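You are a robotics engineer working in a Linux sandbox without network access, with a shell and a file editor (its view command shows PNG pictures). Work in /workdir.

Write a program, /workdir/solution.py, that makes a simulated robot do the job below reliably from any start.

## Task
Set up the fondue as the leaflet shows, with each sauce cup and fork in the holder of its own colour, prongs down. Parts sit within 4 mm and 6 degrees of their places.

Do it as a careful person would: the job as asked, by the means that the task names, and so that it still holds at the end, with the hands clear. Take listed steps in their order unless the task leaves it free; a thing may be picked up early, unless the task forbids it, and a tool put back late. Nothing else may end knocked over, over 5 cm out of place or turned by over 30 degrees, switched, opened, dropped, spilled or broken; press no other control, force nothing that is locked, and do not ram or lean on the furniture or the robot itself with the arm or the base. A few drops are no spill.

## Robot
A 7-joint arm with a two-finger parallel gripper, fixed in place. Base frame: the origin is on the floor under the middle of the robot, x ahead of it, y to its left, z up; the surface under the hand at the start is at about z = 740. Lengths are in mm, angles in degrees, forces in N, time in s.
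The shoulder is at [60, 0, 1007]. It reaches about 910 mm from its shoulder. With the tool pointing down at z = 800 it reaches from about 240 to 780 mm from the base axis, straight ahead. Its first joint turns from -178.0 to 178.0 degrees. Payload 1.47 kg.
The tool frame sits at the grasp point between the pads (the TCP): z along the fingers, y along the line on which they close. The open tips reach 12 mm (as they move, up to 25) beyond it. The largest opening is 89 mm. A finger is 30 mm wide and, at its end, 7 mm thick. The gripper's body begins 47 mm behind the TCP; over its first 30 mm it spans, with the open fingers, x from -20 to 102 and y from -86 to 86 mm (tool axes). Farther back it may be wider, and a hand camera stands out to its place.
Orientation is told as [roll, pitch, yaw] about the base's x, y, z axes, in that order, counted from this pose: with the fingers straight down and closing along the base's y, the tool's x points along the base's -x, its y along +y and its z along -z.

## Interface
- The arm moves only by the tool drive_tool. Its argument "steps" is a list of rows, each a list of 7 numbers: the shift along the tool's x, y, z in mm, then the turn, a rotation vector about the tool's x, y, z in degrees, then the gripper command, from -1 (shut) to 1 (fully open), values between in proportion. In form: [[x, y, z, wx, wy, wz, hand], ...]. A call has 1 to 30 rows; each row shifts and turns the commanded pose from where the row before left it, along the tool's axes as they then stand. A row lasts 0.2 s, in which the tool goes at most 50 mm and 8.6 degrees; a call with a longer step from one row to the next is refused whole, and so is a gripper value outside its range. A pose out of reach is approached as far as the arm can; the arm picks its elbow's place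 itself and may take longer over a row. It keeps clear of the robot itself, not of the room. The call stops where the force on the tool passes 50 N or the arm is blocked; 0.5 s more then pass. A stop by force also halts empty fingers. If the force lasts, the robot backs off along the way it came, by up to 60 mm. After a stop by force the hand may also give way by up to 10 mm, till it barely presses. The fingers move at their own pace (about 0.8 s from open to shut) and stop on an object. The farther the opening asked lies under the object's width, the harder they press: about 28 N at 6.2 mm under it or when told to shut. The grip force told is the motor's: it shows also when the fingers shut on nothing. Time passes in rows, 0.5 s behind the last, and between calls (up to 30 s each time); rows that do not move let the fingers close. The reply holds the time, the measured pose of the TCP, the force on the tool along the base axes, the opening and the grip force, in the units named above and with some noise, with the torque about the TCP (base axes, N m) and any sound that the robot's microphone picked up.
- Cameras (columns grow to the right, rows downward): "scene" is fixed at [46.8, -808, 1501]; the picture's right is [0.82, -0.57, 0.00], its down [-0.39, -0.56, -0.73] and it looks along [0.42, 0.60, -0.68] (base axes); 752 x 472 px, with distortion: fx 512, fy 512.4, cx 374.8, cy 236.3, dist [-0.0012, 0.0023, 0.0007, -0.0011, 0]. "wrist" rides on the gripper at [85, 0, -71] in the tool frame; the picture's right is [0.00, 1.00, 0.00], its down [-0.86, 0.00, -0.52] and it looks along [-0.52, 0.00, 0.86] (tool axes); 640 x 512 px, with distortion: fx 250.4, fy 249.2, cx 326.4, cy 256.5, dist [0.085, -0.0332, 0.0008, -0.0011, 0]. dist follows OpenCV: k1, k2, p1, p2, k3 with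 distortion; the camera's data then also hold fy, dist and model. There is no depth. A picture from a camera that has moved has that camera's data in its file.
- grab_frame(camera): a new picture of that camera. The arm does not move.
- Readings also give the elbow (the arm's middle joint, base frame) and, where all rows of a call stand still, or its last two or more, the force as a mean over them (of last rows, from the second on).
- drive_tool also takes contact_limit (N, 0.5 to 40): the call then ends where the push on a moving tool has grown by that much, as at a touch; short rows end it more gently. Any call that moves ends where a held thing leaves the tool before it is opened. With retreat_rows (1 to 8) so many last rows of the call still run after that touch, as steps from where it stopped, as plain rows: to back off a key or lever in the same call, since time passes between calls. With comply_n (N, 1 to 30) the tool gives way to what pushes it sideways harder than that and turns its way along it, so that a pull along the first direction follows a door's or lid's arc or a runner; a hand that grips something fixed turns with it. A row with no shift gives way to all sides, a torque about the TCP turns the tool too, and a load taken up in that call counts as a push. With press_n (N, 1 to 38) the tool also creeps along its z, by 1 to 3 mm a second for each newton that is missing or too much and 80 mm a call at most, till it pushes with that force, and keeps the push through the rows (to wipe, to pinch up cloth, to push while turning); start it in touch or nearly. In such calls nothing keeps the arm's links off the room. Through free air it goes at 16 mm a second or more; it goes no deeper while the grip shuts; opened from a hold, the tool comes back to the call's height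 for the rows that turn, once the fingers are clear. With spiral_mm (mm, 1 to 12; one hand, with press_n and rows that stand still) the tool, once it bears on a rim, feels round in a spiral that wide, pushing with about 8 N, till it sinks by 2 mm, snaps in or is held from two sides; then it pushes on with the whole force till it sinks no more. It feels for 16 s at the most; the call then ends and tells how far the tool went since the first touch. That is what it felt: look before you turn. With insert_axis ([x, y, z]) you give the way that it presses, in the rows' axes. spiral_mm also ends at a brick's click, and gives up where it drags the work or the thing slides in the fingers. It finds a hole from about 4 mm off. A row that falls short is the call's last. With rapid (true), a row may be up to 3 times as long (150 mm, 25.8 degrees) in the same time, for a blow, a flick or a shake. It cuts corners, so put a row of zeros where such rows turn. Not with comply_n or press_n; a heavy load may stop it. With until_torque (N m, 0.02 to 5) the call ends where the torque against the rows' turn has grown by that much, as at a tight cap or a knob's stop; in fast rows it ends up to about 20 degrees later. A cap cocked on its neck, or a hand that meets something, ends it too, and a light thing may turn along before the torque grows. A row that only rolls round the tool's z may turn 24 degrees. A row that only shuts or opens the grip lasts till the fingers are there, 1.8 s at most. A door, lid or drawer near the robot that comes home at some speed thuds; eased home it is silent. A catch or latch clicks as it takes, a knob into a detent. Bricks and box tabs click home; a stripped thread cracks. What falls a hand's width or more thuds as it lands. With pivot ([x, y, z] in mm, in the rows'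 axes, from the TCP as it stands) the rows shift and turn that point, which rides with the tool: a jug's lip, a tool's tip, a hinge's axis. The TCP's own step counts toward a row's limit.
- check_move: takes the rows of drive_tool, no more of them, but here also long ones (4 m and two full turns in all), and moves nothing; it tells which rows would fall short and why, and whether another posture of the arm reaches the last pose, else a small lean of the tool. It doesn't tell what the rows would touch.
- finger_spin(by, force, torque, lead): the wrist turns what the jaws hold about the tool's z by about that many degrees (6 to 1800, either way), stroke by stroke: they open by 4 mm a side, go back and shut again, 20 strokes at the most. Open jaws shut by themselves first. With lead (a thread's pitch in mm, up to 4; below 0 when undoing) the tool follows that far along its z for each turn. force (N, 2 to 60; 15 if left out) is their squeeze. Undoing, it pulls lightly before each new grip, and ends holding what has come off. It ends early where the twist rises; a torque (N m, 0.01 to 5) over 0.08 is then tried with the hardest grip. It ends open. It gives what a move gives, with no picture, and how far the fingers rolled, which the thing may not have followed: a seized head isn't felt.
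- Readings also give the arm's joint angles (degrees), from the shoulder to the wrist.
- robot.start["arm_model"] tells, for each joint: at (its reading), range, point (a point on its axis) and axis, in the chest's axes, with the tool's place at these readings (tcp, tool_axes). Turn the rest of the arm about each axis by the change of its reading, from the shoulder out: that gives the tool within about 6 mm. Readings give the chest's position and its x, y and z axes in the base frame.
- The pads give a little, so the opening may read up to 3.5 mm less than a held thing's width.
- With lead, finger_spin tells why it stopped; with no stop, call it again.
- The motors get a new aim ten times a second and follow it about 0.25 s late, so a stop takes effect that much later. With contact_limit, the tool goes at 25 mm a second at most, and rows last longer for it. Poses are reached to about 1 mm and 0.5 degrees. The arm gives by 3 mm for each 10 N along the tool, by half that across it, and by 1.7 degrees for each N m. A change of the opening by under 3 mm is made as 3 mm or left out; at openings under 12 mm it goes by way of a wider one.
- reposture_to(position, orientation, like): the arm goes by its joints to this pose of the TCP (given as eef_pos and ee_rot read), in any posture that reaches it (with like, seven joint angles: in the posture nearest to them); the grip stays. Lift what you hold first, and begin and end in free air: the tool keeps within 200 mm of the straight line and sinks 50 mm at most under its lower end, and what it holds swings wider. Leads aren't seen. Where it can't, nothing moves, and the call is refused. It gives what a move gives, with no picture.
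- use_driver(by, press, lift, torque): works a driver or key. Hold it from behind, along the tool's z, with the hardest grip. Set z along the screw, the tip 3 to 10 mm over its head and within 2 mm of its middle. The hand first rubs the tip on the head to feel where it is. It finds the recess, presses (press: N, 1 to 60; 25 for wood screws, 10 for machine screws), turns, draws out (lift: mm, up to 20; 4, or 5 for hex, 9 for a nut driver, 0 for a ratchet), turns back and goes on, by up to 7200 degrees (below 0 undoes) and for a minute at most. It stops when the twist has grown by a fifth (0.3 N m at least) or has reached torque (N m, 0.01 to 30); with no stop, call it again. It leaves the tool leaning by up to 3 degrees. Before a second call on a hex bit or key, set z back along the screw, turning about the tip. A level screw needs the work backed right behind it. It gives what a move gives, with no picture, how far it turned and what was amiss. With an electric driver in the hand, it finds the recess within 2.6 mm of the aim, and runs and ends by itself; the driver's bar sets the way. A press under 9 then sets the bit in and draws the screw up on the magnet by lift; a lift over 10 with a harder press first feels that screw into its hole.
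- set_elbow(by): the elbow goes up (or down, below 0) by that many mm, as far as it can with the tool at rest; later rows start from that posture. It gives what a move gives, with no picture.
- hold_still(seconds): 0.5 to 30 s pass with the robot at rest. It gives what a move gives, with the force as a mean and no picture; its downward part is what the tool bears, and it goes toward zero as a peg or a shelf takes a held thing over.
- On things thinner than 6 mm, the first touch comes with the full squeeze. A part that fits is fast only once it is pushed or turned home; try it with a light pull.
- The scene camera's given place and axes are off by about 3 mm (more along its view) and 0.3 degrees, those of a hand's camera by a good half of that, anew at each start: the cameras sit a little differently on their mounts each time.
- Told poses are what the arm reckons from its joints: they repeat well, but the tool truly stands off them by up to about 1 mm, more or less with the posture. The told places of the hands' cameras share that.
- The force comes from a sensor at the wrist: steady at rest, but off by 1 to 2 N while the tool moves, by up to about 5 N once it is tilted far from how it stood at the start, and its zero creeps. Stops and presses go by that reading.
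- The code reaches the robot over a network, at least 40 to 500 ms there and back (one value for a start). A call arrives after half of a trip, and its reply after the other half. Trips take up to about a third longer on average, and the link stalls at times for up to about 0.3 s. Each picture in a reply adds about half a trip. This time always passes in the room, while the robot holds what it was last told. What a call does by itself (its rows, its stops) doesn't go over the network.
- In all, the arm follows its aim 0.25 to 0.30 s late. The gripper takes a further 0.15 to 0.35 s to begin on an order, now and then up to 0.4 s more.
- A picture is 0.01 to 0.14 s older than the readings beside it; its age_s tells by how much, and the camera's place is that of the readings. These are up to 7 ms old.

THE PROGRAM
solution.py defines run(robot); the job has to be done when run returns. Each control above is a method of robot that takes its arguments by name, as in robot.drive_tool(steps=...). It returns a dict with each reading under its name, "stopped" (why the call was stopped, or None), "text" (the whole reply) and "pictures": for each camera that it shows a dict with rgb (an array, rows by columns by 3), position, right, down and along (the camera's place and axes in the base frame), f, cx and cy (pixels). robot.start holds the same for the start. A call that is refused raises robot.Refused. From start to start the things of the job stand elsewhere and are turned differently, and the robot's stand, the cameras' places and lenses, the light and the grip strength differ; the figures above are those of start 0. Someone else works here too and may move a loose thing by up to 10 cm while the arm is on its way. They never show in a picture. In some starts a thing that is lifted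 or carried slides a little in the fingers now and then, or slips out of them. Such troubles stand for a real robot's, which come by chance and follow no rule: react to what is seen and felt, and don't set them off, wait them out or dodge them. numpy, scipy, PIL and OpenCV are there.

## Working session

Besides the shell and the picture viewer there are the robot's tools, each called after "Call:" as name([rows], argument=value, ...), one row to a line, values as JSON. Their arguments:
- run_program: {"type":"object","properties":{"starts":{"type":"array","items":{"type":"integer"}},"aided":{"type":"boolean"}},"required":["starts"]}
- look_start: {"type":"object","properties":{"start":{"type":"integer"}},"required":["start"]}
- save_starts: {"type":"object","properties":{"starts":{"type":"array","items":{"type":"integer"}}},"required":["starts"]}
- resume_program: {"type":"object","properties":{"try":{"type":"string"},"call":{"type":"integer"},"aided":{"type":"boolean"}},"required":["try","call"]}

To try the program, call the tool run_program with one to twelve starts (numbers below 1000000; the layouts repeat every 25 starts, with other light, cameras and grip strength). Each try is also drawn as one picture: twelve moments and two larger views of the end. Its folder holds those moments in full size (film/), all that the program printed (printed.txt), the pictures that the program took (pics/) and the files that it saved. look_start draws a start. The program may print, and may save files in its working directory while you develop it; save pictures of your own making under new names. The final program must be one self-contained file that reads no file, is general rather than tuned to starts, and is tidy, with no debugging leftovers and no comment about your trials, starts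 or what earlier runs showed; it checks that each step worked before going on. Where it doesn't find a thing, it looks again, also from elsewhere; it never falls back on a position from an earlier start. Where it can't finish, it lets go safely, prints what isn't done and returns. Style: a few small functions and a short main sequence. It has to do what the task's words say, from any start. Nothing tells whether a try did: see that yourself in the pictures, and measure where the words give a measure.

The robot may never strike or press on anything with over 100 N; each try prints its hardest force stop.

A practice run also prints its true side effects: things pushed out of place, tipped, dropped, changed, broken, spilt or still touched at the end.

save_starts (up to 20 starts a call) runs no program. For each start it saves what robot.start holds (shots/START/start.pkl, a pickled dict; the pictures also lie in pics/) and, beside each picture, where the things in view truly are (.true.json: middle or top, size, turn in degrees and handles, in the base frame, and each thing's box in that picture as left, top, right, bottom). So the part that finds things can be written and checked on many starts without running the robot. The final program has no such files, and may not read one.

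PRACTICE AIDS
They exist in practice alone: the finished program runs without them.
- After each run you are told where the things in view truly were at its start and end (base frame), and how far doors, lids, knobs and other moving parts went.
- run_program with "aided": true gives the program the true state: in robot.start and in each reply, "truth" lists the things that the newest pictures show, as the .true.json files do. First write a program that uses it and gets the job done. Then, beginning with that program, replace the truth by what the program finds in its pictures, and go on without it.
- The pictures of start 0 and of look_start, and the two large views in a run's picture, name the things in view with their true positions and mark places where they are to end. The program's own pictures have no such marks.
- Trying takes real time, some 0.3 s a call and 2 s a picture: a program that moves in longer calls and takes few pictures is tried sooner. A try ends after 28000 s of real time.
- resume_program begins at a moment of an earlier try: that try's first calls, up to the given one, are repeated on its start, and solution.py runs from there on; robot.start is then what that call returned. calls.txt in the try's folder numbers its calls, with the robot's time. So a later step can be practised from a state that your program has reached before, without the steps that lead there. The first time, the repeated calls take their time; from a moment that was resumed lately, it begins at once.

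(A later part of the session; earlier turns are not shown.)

```bash
cd /workdir && ls && cat src/a_base.py src/c_arm.py src/dbg.py body.py
```

```text
body.py
geo.py
kin.py
l.py
lib0.py
m0.npy
m1.py
m2.py
meas.py
mont.py
pics
runs
shots
solution.py
src
start0
v
"""Sets up the fondue as its leaflet shows. Lengths are in mm, angles in degrees, poses are 4x4."""
import cv2
import numpy as np
from scipy.spatial.transform import Rotation

TABLE = 740.0


class Trouble(Exception):
    """A step did not go as planned."""


# ---------------------------------------------------------------- geometry

def shift(x=0.0, y=0.0, z=0.0):
    pose = np.eye(4)
    pose[:3, 3] = x, y, z
    return pose


def turn(x=0.0, y=0.0, z=0.0):
    pose = np.eye(4)
    pose[:3, :3] = cv2.Rodrigues(np.radians([x, y, z], dtype=float))[0]
    return pose


def inv(pose):
    return np.linalg.inv(pose)


def put(pose, points):
    return np.asarray(points) @ pose[:3, :3].T + pose[:3, 3]


def unit(vectors):
    return vectors / np.maximum(np.linalg.norm(vectors, axis=-1, keepdims=True), 1e-9)


def rotvec(pose):
    return Rotation.from_matrix(pose[:3, :3]).as_rotvec(degrees=True)


def polar(radius, angle):
    return radius * np.cos(np.radians(angle)), radius * np.sin(np.radians(angle))


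def bearing(vector):
    return np.degrees(np.arctan2(vector[1], vector[0]))


def wrap(angle, period=360):
    return (angle + period / 2) % period - period / 2


def gap(a, b):
    return np.linalg.norm(a[:3, 3] - b[:3, 3])


def lean(pose):
    return np.degrees(np.arccos(np.clip(pose[2, 2], -1, 1)))


def circle(z, radius, at=(0, 0), count=24):
    x, y = polar(radius, np.arange(count) * 360 / count)
    return np.c_[x + at[0], y + at[1], np.full(count, z)]


def lattice(xs, ys, zs):
    return np.stack(np.meshgrid(xs, ys, zs, indexing="ij"), -1).reshape(-1, 3).astype(float)


DOWN = turn(y=180)


# ---------------------------------------------------------------- the arm

class Chain:
    """Kinematics of the arm, with the elbow kept up."""

    def __init__(self, start):
        model, chest = start["arm_model"], np.array(start["chest position"])
        self.zero, self.limits = np.array(model["at"]), np.array(model["range"])
        self.points, self.axes = np.array(model["point"]) + chest, unit(np.array(model["axis"]))
        self.tool = shift(*(chest + model["tcp"]))
        self.tool[:3, :3] = Rotation.from_matrix(np.array(model["tool_axes"]).T).as_matrix()

    def forward(self, joints):
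        """The tool's pose, and a point and the direction of each joint's axis."""
        turns = Rotation.from_rotvec(self.axes * (joints - self.zero)[:, None], degrees=True).as_matrix()
        pose, points, axes = np.eye(4), np.zeros((7, 3)), np.zeros((7, 3))
        for i, (matrix, point) in enumerate(zip(turns, self.points)):
            points[i], axes[i] = put(pose, point), pose[:3, :3] @ self.axes[i]
            pose[:3, 3] += pose[:3, :3] @ (point - matrix @ point)
            pose[:3, :3] = pose[:3, :3] @ matrix
        return pose @ self.tool, points, axes

    def solve(self, goal, joints):
        """Joint angles near the given ones that reach the goal well inside their ranges, or None."""
        low, high = self.limits.T + np.array([[8, 8, 8, 33, 8, 8, 15], [-8, -8, -8, -6, -8, -8, -15]])
        for step in range(30):
            pose, points, axes = self.forward(joints)
            error = np.r_[goal[:3, 3] - pose[:3, 3], 300 * np.radians(rotvec(goal @ inv(pose)))]
            if np.linalg.norm(error) < 1 and (abs(joints[2]) < 3 or step > 20):
                return joints
            jacobian = np.r_[np.cross(axes, pose[:3, 3] - points).T, 300 * axes.T]
            inverse = jacobian.T @ np.linalg.inv(jacobian @ jacobian.T + 25 * np.eye(6))
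            upright = np.radians([0, 0, -0.7 * joints[2] * (step < 20), 0, 0, 0, 0])
            change = np.degrees(inverse @ (error - jacobian @ upright) + upright)
            joints = np.clip(joints + change * min(1, 25 / np.abs(change).max()), low, high)
        return None

    def posture(self, goal):
        azimuth = bearing(goal[:3, 3] - self.points[0])
        roll = wrap(azimuth - bearing(goal[:3, 1]) - 90)
        return self.solve(goal, np.array([azimuth, 15, 0, 100, 0, 65, roll]))


def between(a, b, step=40.0, angle=7.5):
    """Poses on the straight way from a to b."""
    spin = rotvec(b @ inv(a))
    count = int(max(1, np.ceil(gap(a, b) / step), np.ceil(np.linalg.norm(spin) / angle)))
    poses = []
    for part in np.arange(1, count + 1) / count:
        poses.append(turn(*(spin * part)) @ a)
        poses[-1][:3, 3] = a[:3, 3] + part * (b[:3, 3] - a[:3, 3])
    return poses


class Arm:
    """Drives the tool through poses in the base frame and keeps the latest readings."""

    def __init__(self, robot):
        self.robot, self.chain, self.grip = robot, Chain(robot.start), 1.0
        self.read(robot.start)
        self.aim = self.pose

    def read(self, reply):
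        self.pose = shift(*reply["eef_pos"])
        self.pose[:3, :3] = Rotation.from_euler("xyz", reply["ee_rot"], degrees=True).as_matrix() @ DOWN[:3, :3]
        self.joints, self.opening = np.array(reply["joint angles"]), reply["opening"]
        self.force, self.stopped = np.array(reply["ft_force"]), reply["stopped"]
        log("   read", reply["time_s"], self.pose[:3, 3], self.force, reply["torque"], self.opening, reply["gripper_force"], self.joints.round(), self.stopped or "")  # DBG

    def follow(self, poses, **options):
        """Runs through the poses, one row each; tells whether the tool got to the last one."""
        for first in range(0, len(poses), 30):
            rows = []
            for pose in poses[first:first + 30]:
                step, self.aim = inv(self.aim) @ pose, pose
                rows.append([*map(float, step[:3, 3]), *map(float, rotvec(step)), self.grip])
            self.read(self.robot.drive_tool(steps=rows, **options))
            if self.stopped or gap(self.aim, self.pose) > 6:
                self.aim = self.pose
                return False
        return True

    def slide(self, goal, step=40.0, **options):
        return self.follow(between(self.aim, goal, step), **options)

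    def set_opening(self, width):
        self.grip = float(np.clip(width / 44.5 - 1, -1, 1))
        self.follow([self.aim])

    def raise_elbow(self):
        """Brings the elbow back up where it has drifted aside; the tool has to be in free air."""
        joints = self.chain.posture(self.aim)
        if joints is None or np.abs(joints - self.joints).max() < 15:
            return
        angles = Rotation.from_matrix(self.aim[:3, :3] @ DOWN[:3, :3]).as_euler("xyz", degrees=True)
        try:
            self.read(self.robot.reposture_to(position=self.aim[:3, 3].tolist(), orientation=angles.tolist(),
                                              like=joints.tolist()))
            self.aim = self.pose
        except self.robot.Refused:
            pass

np.set_printoptions(precision=1, suppress=True, linewidth=200)
_LOG = open("log.txt", "w")
def log(*a):
    print(*[round(float(x), 2) if isinstance(x, (float, np.floating)) else x for x in a], file=_LOG, flush=True)
EYE=np.array([85,0,-71.]); SIGHT=np.array([-.5152,0,.8571])
def eye_at(p,yaw,pitch):
    return shift(*p)@turn(z=yaw)@turn(y=pitch)@DOWN@shift(*-EYE)
def run(robot):
    a=Arm(robot)
    sc=robot.start['pictures']['scene']; c=sc['position']+sc['along']*(TABLE-sc['position'][2])/sc['along'][2]
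    az=bearing(c)
    def go(T):
        while (q:=a.chain.posture(T)) is None: T=shift(*polar(-20,bearing(T[:3,3])))@T
        angles = Rotation.from_matrix(T[:3, :3] @ DOWN[:3, :3]).as_euler("xyz", degrees=True)
        a.read(robot.reposture_to(position=T[:3,3].tolist(),orientation=angles.tolist(),like=q.tolist())); a.aim=T
        log('err',T[:3,3]-a.pose[:3,3],rotvec(T@inv(a.pose)),q-a.joints)
        robot.grab_frame(camera='wrist')
    a.slide(shift(z=max(0,1060-a.pose[2,3]))@a.aim)
    go(eye_at([*polar(560,az),1140],az+180,18))
    t=robot.start['truth'][0]; S=shift(*t['centre'][:2],TABLE)@turn(z=t['yaw']+90)
    for u,v,z,yaw,pitch in ((20,-260,370,250,15),(70,-350,370,170,15),(10,70,270,270,15),(70,0,270,180,15),(10,-70,270,90,15),(40,200,370,110,15),(80,330,370,200,15)):
        go(S@eye_at([u,v,z],yaw,pitch))
```

```bash
cd /workdir && cat meas.py geo.py mont.py && cat runs/008_start101/log.txt && ls runs/008_start101 runs/008_start101/pics
```

```text
import numpy as np, cv2, glob
from geo import *
from scipy.spatial.transform import Rotation as Rot
from scipy.optimize import least_squares
def corrected(c,m):
    R=np.array([c['right'],c['down'],c['along']]).T; R=Rot.from_matrix(R).as_matrix()
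    d=dict(c); d['position']=c['position']+R@m[:3]; R=R@Rot.from_rotvec(m[3:],degrees=True).as_matrix()
    d['right'],d['down'],d['along']=R.T; return d
def prep(f):
    c=load(f); c['img']=cv2.GaussianBlur(c['rgb'].astype(np.float32),(0,0),0.6)
    m=np.zeros(c['rgb'].shape[:2],np.uint8)
    for poly in ([(190,297),(220,297),(235,345),(225,400),(190,470),(0,512),(0,440),(100,400)],[(428,297),(460,297),(560,400),(640,440),(640,512),(460,470),(415,350)],[(0,465),(640,465),(640,512),(0,512)]):
        cv2.fillPoly(m,[np.array(poly)],1)
    c['mask']=m; c['name']=f[-13:-10]; return c
def circ(x,y,z,r,n=36,a=None):
    a=np.arange(n)*2*np.pi/n if a is None else a
    return np.c_[x+r*np.cos(a),y+r*np.sin(a),np.full(len(a),z)],np.c_[-np.sin(a),np.cos(a),0*a]
def edges(c,P,T,w):
    q=proj(c,P); t=proj(c,P+0.1*T)-q; t/=np.linalg.norm(t,axis=1)[:,None]; n=np.c_[-t[:,1],t[:,0]]
    s=np.arange(-w-1,w+1.01,0.25); g=(q[:,None]+s[None,:,None]*n[:,None]).astype(np.float32)
    pr=cv2.remap(c['img'],g[...,0],g[...,1],cv2.INTER_CUBIC)
    d=np.linalg.norm(pr[:,4:]-pr[:,:-4],axis=2); s=s[2:-2]
    pk=(d[:,1:-1]>=d[:,:-2])&(d[:,1:-1]>d[:,2:]); sc=d[:,1:-1]*pk*np.exp(-0.5*(s[1:-1]/(0.6*w))**2); k=sc.argmax(1)+1; i=np.arange(len(q))
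    a,b,e=d[i,k-1],d[i,k],d[i,k+1]; off=s[k]+0.125*(a-e)/np.minimum(a-2*b+e,-1e-6)
    qi=np.round(q).astype(int); ok=(qi[:,0]>4)&(qi[:,0]<635)&(qi[:,1]>4)&(qi[:,1]<507)&((P-c['position'])@c['along']>20)
    ok[ok]&=c['mask'][qi[ok,1],qi[ok,0]]==0
    ok&=sc.max(1)>2
    return q+np.where(ok,off,0)[:,None]*n,n,ok*b/(b+8)
def bundle(C,model,p,mount,free_mount=False,ws=(4,3,2,2,1.5),fixed=()):
    keys=[k for k in p if k not in fixed]; p=dict(p); mount=np.array(mount,float)
    for w in ws:
        obs=[]
        for c in C:
            cc=corrected(c,mount); L=model(p,cc); P=np.concatenate([l[0] for l in L]); T=np.concatenate([l[1] for l in L]); obs.append(edges(cc,P,T,w))
        x0=np.r_[[p[k] for k in keys],mount if free_mount else []]
        def res(x):
            pp={**p,**dict(zip(keys,x))}; m=x[-6:] if free_mount else mount; r=[]
            for c,(e,n,wt) in zip(C,obs):
                cc=corrected(c,m); r.append(((proj(cc,np.concatenate([l[0] for l in model(pp,cc)]))-e)*n).sum(1)*wt)
            return np.concatenate(r+[0.02*(x-x0)]+([np.repeat(m/[1.5,1.5,2.5,.2,.2,.2]*0.15,30)] if free_mount else []))
        s=least_squares(res,x0,loss='cauchy',f_scale=0.4,max_nfev=10)
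        p.update(zip(keys,s.x))
        if free_mount: mount=s.x[-6:]
    r=s.fun[np.abs(s.fun)>0]
    print('med',round(np.median(np.abs(r)),3),{k:round(float(v),2) for k,v in p.items()}, np.round(mount,3) if free_mount else '')
    return p,mount
def draw(C,model,p,mount,centre,half=80,sc=2.5,gain=1.3):
    out=[]
    for c in C:
        cc=corrected(c,mount); o=proj(cc,np.array(centre,float)); M=np.array([[sc,0,sc*(half-o[0])],[0,sc,sc*(half-o[1])]])
        im=cv2.warpAffine(np.clip(255*(c['rgb'][:,:,::-1]/255*gain)**0.8,0,255).astype(np.uint8),M,(int(2*half*sc),)*2,flags=cv2.INTER_CUBIC)
        for l in model(p,cc):
            for q in proj(cc,l[0]): cv2.circle(im,tuple(np.round((q-o+half)*sc*16).astype(int)),14,(255,255,0),-1,cv2.LINE_AA,4)
        out.append(im)
    return out
def wall(cc,x,y,z0,r0,z1,r1,n=8,foot=True,lo=0.05,hi=0.95):
    e=cc['position']-[x,y,0]; az=np.arctan2(e[1],e[0]); D=np.hypot(e[0],e[1]); k=(r1-r0)/(z1-z0)
    h=np.arccos(np.clip((r0+k*(e[2]-z0))/D,-1,0.999)); out=[]
    for s in (-1,1):
        a=az+s*h; u=np.array([np.cos(a),np.sin(a),0]); f=np.linspace(lo,hi,n)[:,None]
        A=np.array([x,y,z0])+r0*u; B=np.array([x,y,z1])+r1*u; out.append((A+f*(B-A),np.tile((B-A)/np.linalg.norm(B-A),(n,1))))
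    if foot: out.append(circ(x,y,z0,r0,a=az+np.linspace(-h,h,12)*0.9))
    return out
def line(A,B,n=8):
    A=np.array(A,float);B=np.array(B,float);f=np.linspace(.1,.9,n)[:,None]; return A+f*(B-A),np.tile((B-A)/np.linalg.norm(B-A),(n,1))
def rod(cc,A,B,r,n=10):
    A=np.array(A,float);B=np.array(B,float); s=np.cross(B-A,cc['position']-A); s/=np.linalg.norm(s)
    return [line(A+k*r*s,B+k*r*s,n) for k in ((-1,1) if r else (0,))]
import json, numpy as np, cv2
def load(png):
    c=json.load(open(png[:-4]+'.json')); c={k:(np.array(v) if isinstance(v,list) else v) for k,v in c.items()}
    c['rgb']=cv2.imread(png)[:,:,::-1].copy(); return c
def K(c): return np.array([[c['f'],0,c['cx']],[0,c.get('fy',c['f']),c['cy']],[0,0,1.]])
def ray(c,uv):
    n=cv2.undistortPoints(np.array(uv,float).reshape(-1,1,2),K(c),np.array(c['dist'],float)).reshape(-1,2)
    return n[:,:1]*c['right']+n[:,1:]*c['down']+c['along']
def onz(c,uv,z):
    r=ray(c,uv); return c['position']+r*((z-c['position'][2])/r[:,2])[:,None]
def proj(c,P):
    P=np.asarray(P,float); d=P-c['position']
    zc=d@c['along']; x=d@c['right']/zc; y=d@c['down']/zc
    k1,k2,p1,p2,k3=c['dist']; r2=x*x+y*y; g=1+r2*(k1+r2*(k2+r2*k3))
    return np.stack([c['f']*(x*g+2*p1*x*y+p2*(r2+2*x*x))+c['cx'],c['fy']*(y*g+p1*(r2+2*y*y)+2*p2*x*y)+c['cy']],-1)
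def tri(pairs):
    A=np.zeros((3,3));b=np.zeros(3)
    for c,uv in pairs:
        r=ray(c,uv)[0]; r/=np.linalg.norm(r); M=np.eye(3)-np.outer(r,r); A+=M; b+=M@c['position']
    return np.linalg.solve(A,b)
def ortho(c,centre,yaw,half,res,z=None):
    a=np.radians(yaw); u=np.array([np.cos(a),np.sin(a),0]); v=np.array([-np.sin(a),np.cos(a),0])
    g=np.arange(half,-half-1e-6,-res); U,V=np.meshgrid(g,g,indexing='ij')
    m=proj(c,np.array(centre,float)+U[...,None]*u+V[...,None]*v).astype(np.float32)
    return cv2.remap(c['rgb'][:,:,::-1],m[...,0],m[...,1],cv2.INTER_CUBIC)
import sys, cv2, numpy as np
def mont(files, out, cols=3, scale=1.0):
    ims=[cv2.imread(f) if isinstance(f,str) else f for f in files]
    ims=[cv2.resize(i,None,fx=scale,fy=scale,interpolation=cv2.INTER_AREA if scale<1 else cv2.INTER_CUBIC) for i in ims]
    h=max(i.shape[0] for i in ims); w=max(i.shape[1] for i in ims)
    rows=(len(ims)+cols-1)//cols
    M=np.zeros((rows*h,cols*w,3),np.uint8)
    for k,i in enumerate(ims):
        M[k//cols*h:k//cols*h+i.shape[0],k%cols*w:k%cols*w+i.shape[1]]=i
    cv2.imwrite(out,M)
if __name__=='__main__':
    mont(sys.argv[4:],sys.argv[1],int(sys.argv[2]),float(sys.argv[3]))
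   read 0.0 [ 426.2   90.9 1079.1] [0. 0. 0.] [0.0, 0.0, 0.0] 88.8 0.0 [  87.  -40.  -51.  116.  -30.   91. -138.] 
   read 0.8 [ 426.2   90.8 1079.1] [-0.1  0.1  0. ] [-0.01, -0.02, 0.01] 88.8 0.0 [  87.  -40.  -51.  116.  -30.   91. -138.] 
   read 4.4 [ 495.6  -72.2 1045.9] [-0.3  0.   0.1] [0.0, -0.04, 0.01] 88.8 0.0 [ -9. -21.  -1. 131.   0.  52.  -2.] 
err [ 0.2 -0.5  0.3] [-0.2  0.  -0.2] [-0.9  0.   0.8 -0.1  0.1  0.1  0.1]
   read 7.7 [ 478.4 -320.1 1019.5] [0.  0.6 0.1] [-0.09, 0.0, 0.0] 88.8 0.0 [ -42.   14.   -2.   90.   14.   82. -116.] 
err [-0.2  0.2 -0.1] [ 0.  -0.2  0. ] [-1.8 -0.2  2.2  0.3 -0.4 -0.3  0.2]
   read 10.3 [ 487.3 -339.2 1019. ] [-0.3  0.2  0. ] [-0.03, -0.05, 0.0] 88.8 0.0 [-34.   3.  -7. 108.  10.  56. -36.] 
err [-0.1  0.3  0.4] [ 0.1 -0.   0.1] [-7.5 -0.   7.8  0.  -0.4 -0.   0.2]
   read 12.8 [489.9   6.9 919.8] [ 0.   0.4 -0.5] [-0.04, 0.01, 0.02] 88.8 0.1 [ -15.   -3.    9.  129.   18.   57. -107.] 
err [ 0.1 -0.6 -0.4] [ 0.2  0.1 -0.3] [ 9.7  0.1 -9.8 -0.  -0.4 -0.1  0.6]
   read 15.9 [486.2  -0.4 919. ] [-0.2  0.   0.3] [0.01, -0.04, 0.02] 88.8 0.0 [ -0. -14.   0. 145.   0.  34.  -0.] 
err [0.1 0.4 0.4] [-0.1 -0.1  0.1] [ 0.5 -0.  -0.4 -0.1 -0.4  0.1  0.3]
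   read 19.0 [490.2  -6.1 919.9] [-0.3  0.1 -0.3] [-0.03, -0.05, 0.03] 88.8 0.1 [  2.  -3.   4. 129. -18.  57. 106.] 
err [-0.2 -0.2 -0.5] [ 0.2  0.1 -0. ] [ 3.1  0.1 -3.1 -0.   0.  -0.  -0. ]
   read 20.7 [ 497.7  260.  1019.9] [-0.2 -0.1 -0.5] [0.02, -0.05, 0.02] 88.8 0.1 [ 36.   9.   1.  97. -15.  78. 111.] 
err [ 0.5 -0.1 -0.5] [-0.   0.1  0.1] [ 0.7  0.2 -0.8 -0.   0.2  0.1 -0.3]
   read 23.6 [ 499.8  308.3 1019.6] [0.  0.1 0.1] [0.0, -0.01, 0.01] 88.8 0.0 [ 31.   1.   5. 112.  -5.  53.  19.] 
err [ 0.3 -0.1 -0.2] [-0.  -0.   0.1] [ 5.5  0.1 -5.6 -0.   0.1 -0.1 -0.2]
runs/008_start101:
calls.txt
film
film.png
log.txt
pics
printed.txt
solution.py

runs/008_start101/pics:
000_scene.json
000_scene.png
000_wrist.json
000_wrist.png
003_wrist.json
003_wrist.png
006_wrist.json
006_wrist.png
008_wrist.json
008_wrist.png
011_wrist.json
011_wrist.png
013_wrist.json
013_wrist.png
016_wrist.json
016_wrist.png
018_wrist.json
018_wrist.png
020_wrist.json
020_wrist.png
```

```bash
cd /workdir && python3 mont.py v/a.png 3 0.8 runs/008_start101/pics/000_scene.png $(ls runs/008_start101/pics/0*_wrist.png | tail -8); cat runs/008_start101/pics/003_wrist.json; echo; cat shots/1/pics/000_scene.true.json | head -c 5000; ls shots/1 shots/1/pics
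```

```text
{"position": [554.1, -81.0, 1138.5], "right": [-0.1422, -0.9898, -0.0026], "down": [-0.9638, 0.1379, 0.2281], "along": [-0.2254, 0.035, -0.9736], "f": 250.4, "cx": 326.4, "cy": 256.5, "fy": 249.2, "dist": [0.085, -0.0332, 0.0008, -0.0011, 0], "model": "radial", "age_s": 0.05}
{"time_s": 0.0, "things": [{"name": "soapstone fondue slab", "centre": [480.0, 0.0, 784.0], "size": [290.0, 290.0, 88.0], "yaw": -90.0, "tilt": 0, "foot_top_z": [740.0, 828.0], "box": [355, 162, 451, 247]}, {"name": "burner cup", "centre": [614.0, 195.0, 749.0], "size": [58.0, 58.0, 18.0], "yaw": -97.0, "tilt": 0, "foot_top_z": [740.0, 758.0], "box": [318, 223, 339, 242]}, {"name": "fuel tin", "centre": [560.0, 380.0, 756.0], "size": [44.0, 44.0, 32.0], "yaw": -1.0, "tilt": 0, "foot_top_z": [740.0, 772.0], "box": [296, 278, 314, 299]}, {"name": "burner crown", "centre": [623.0, 304.0, 748.0], "size": [53.0, 53.0, 17.0], "yaw": -51.0, "tilt": 0, "foot_top_z": [740.0, 757.0], "box": [293, 249, 314, 269]}, {"name": "iron leg", "centre": [631.0, -225.0, 798.0], "size": [12.0, 12.0, 105.0], "yaw": -70.0, "tilt": 0, "foot_top_z": [746.0, 851.0], "box": [394, 119, 399, 141]}, {"name": "iron leg", "centre": [647.0, -272.0, 798.0], "size": [12.0, 12.0, 105.0], "yaw": -70.0, "tilt": 0, "foot_top_z": [746.0, 851.0], "box": [397, 109, 401, 132]}, {"name": "iron leg", "centre": [664.0, -319.0, 798.0], "size": [12.0, 12.0, 105.0], "yaw": -70.0, "tilt": 0, "foot_top_z": [746.0, 851.0], "box": [400, 99, 404, 122]}, {"name": "pot ring", "centre": [403.0, 506.0, 748.0], "size": [134.0, 131.0, 16.0], "yaw": 32.0, "tilt": 0, "foot_top_z": [740.0, 756.0], "box": [300, 334, 357, 392]}, {"name": "fondue pot", "centre": [409.0, 272.0, 777.0], "size": [172.0, 124.0, 74.0], "yaw": -31.0, "tilt": 0, "foot_top_z":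 [740.0, 814.0], "box": [351, 248, 401, 306]}, {"name": "splash guard", "centre": [695.0, 471.0, 756.0], "size": [126.0, 126.0, 32.0], "yaw": 136.0, "tilt": 0, "foot_top_z": [740.0, 772.0], "box": [218, 272, 268, 316]}, {"name": "green sauce cup", "centre": [358.0, -225.0, 758.0], "size": [54.0, 54.0, 36.0], "yaw": -63.0, "tilt": 0, "foot_top_z": [740.0, 776.0], "box": [462, 161, 481, 181]}, {"name": "red sauce cup", "centre": [644.0, -499.0, 758.0], "size": [54.0, 54.0, 36.0], "yaw": 179.0, "tilt": 0, "foot_top_z": [740.0, 776.0], "box": [421, 88, 438, 105]}, {"name": "blue sauce cup", "centre": [345.0, -318.0, 758.0], "size": [54.0, 54.0, 36.0], "yaw": -76.0, "tilt": 0, "foot_top_z": [740.0, 776.0], "box": [477, 145, 496, 165]}, {"name": "yellow sauce cup", "centre": [423.0, -493.0, 758.0], "size": [54.0, 54.0, 36.0], "yaw": -82.0, "tilt": 0, "foot_top_z": [740.0, 776.0], "box": [476, 108, 493, 126]}, {"name": "blue fondue fork", "centre": [439.0, -314.0, 762.0], "size": [12.0, 12.0, 220.0], "yaw": 3.0, "tilt": 90, "foot_top_z": [755.0, 769.0], "box": [446, 125, 472, 166]}, {"name": "yellow fondue fork", "centre": [481.0, -312.0, 762.0], "size": [12.0, 12.0, 220.0], "yaw": 3.0, "tilt": 90, "foot_top_z": [755.0, 769.0], "box": [434, 121, 461, 162]}]}shots/1:
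pics
start.pkl

shots/1/pics:
000_scene.json
000_scene.png
000_scene.true.json
000_wrist.json
000_wrist.png
000_wrist.true.json
```

View /workdir/v/a.png

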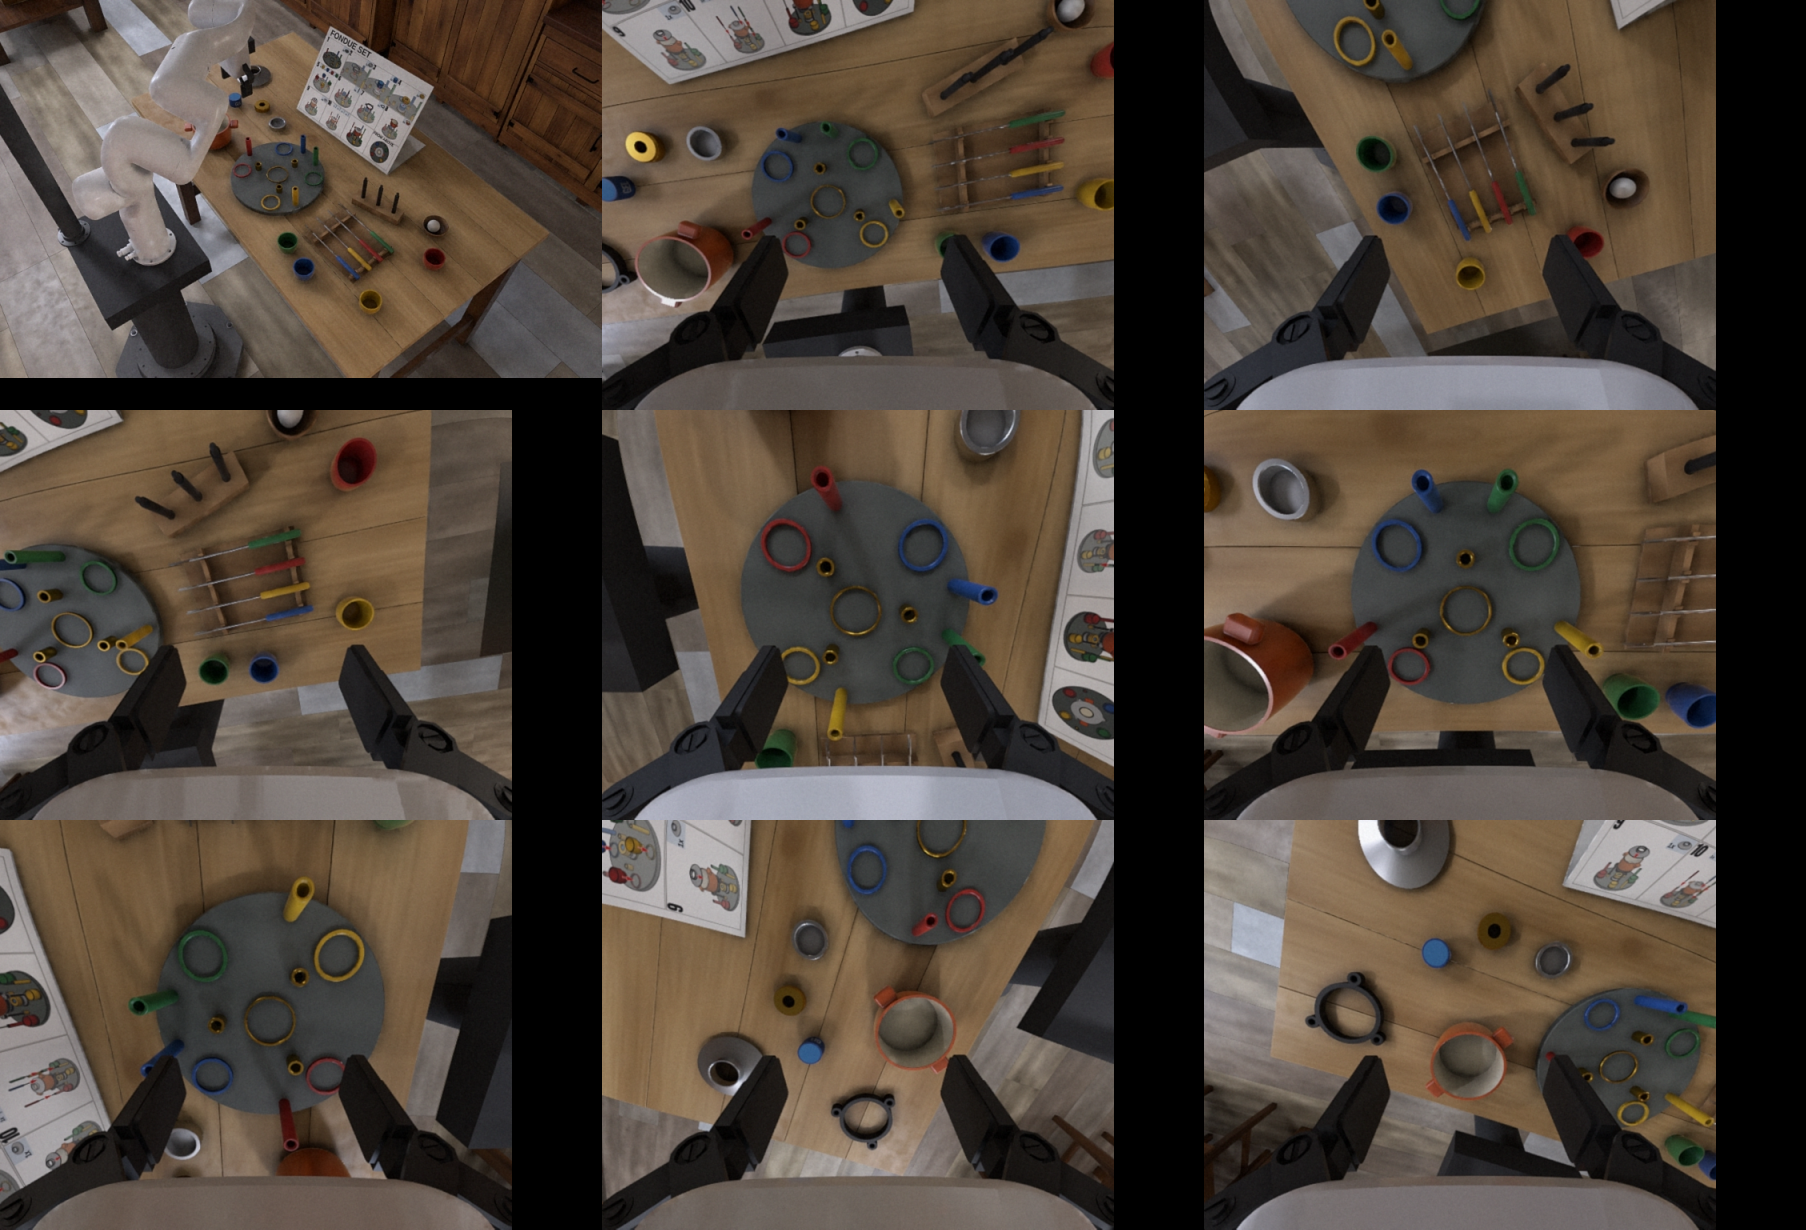

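```bash
cd /workdir && python3 mont.py v/a.png 4 0.75 $(for d in runs/008_start*; do ls $d/pics/0*_wrist.png | tail -1; done); python3 mont.py v/b.png 4 0.75 $(for d in runs/008_start*; do ls $d/pics/0*_wrist.png | tail -6 | head -1; done)
```

```text
(no output)
```

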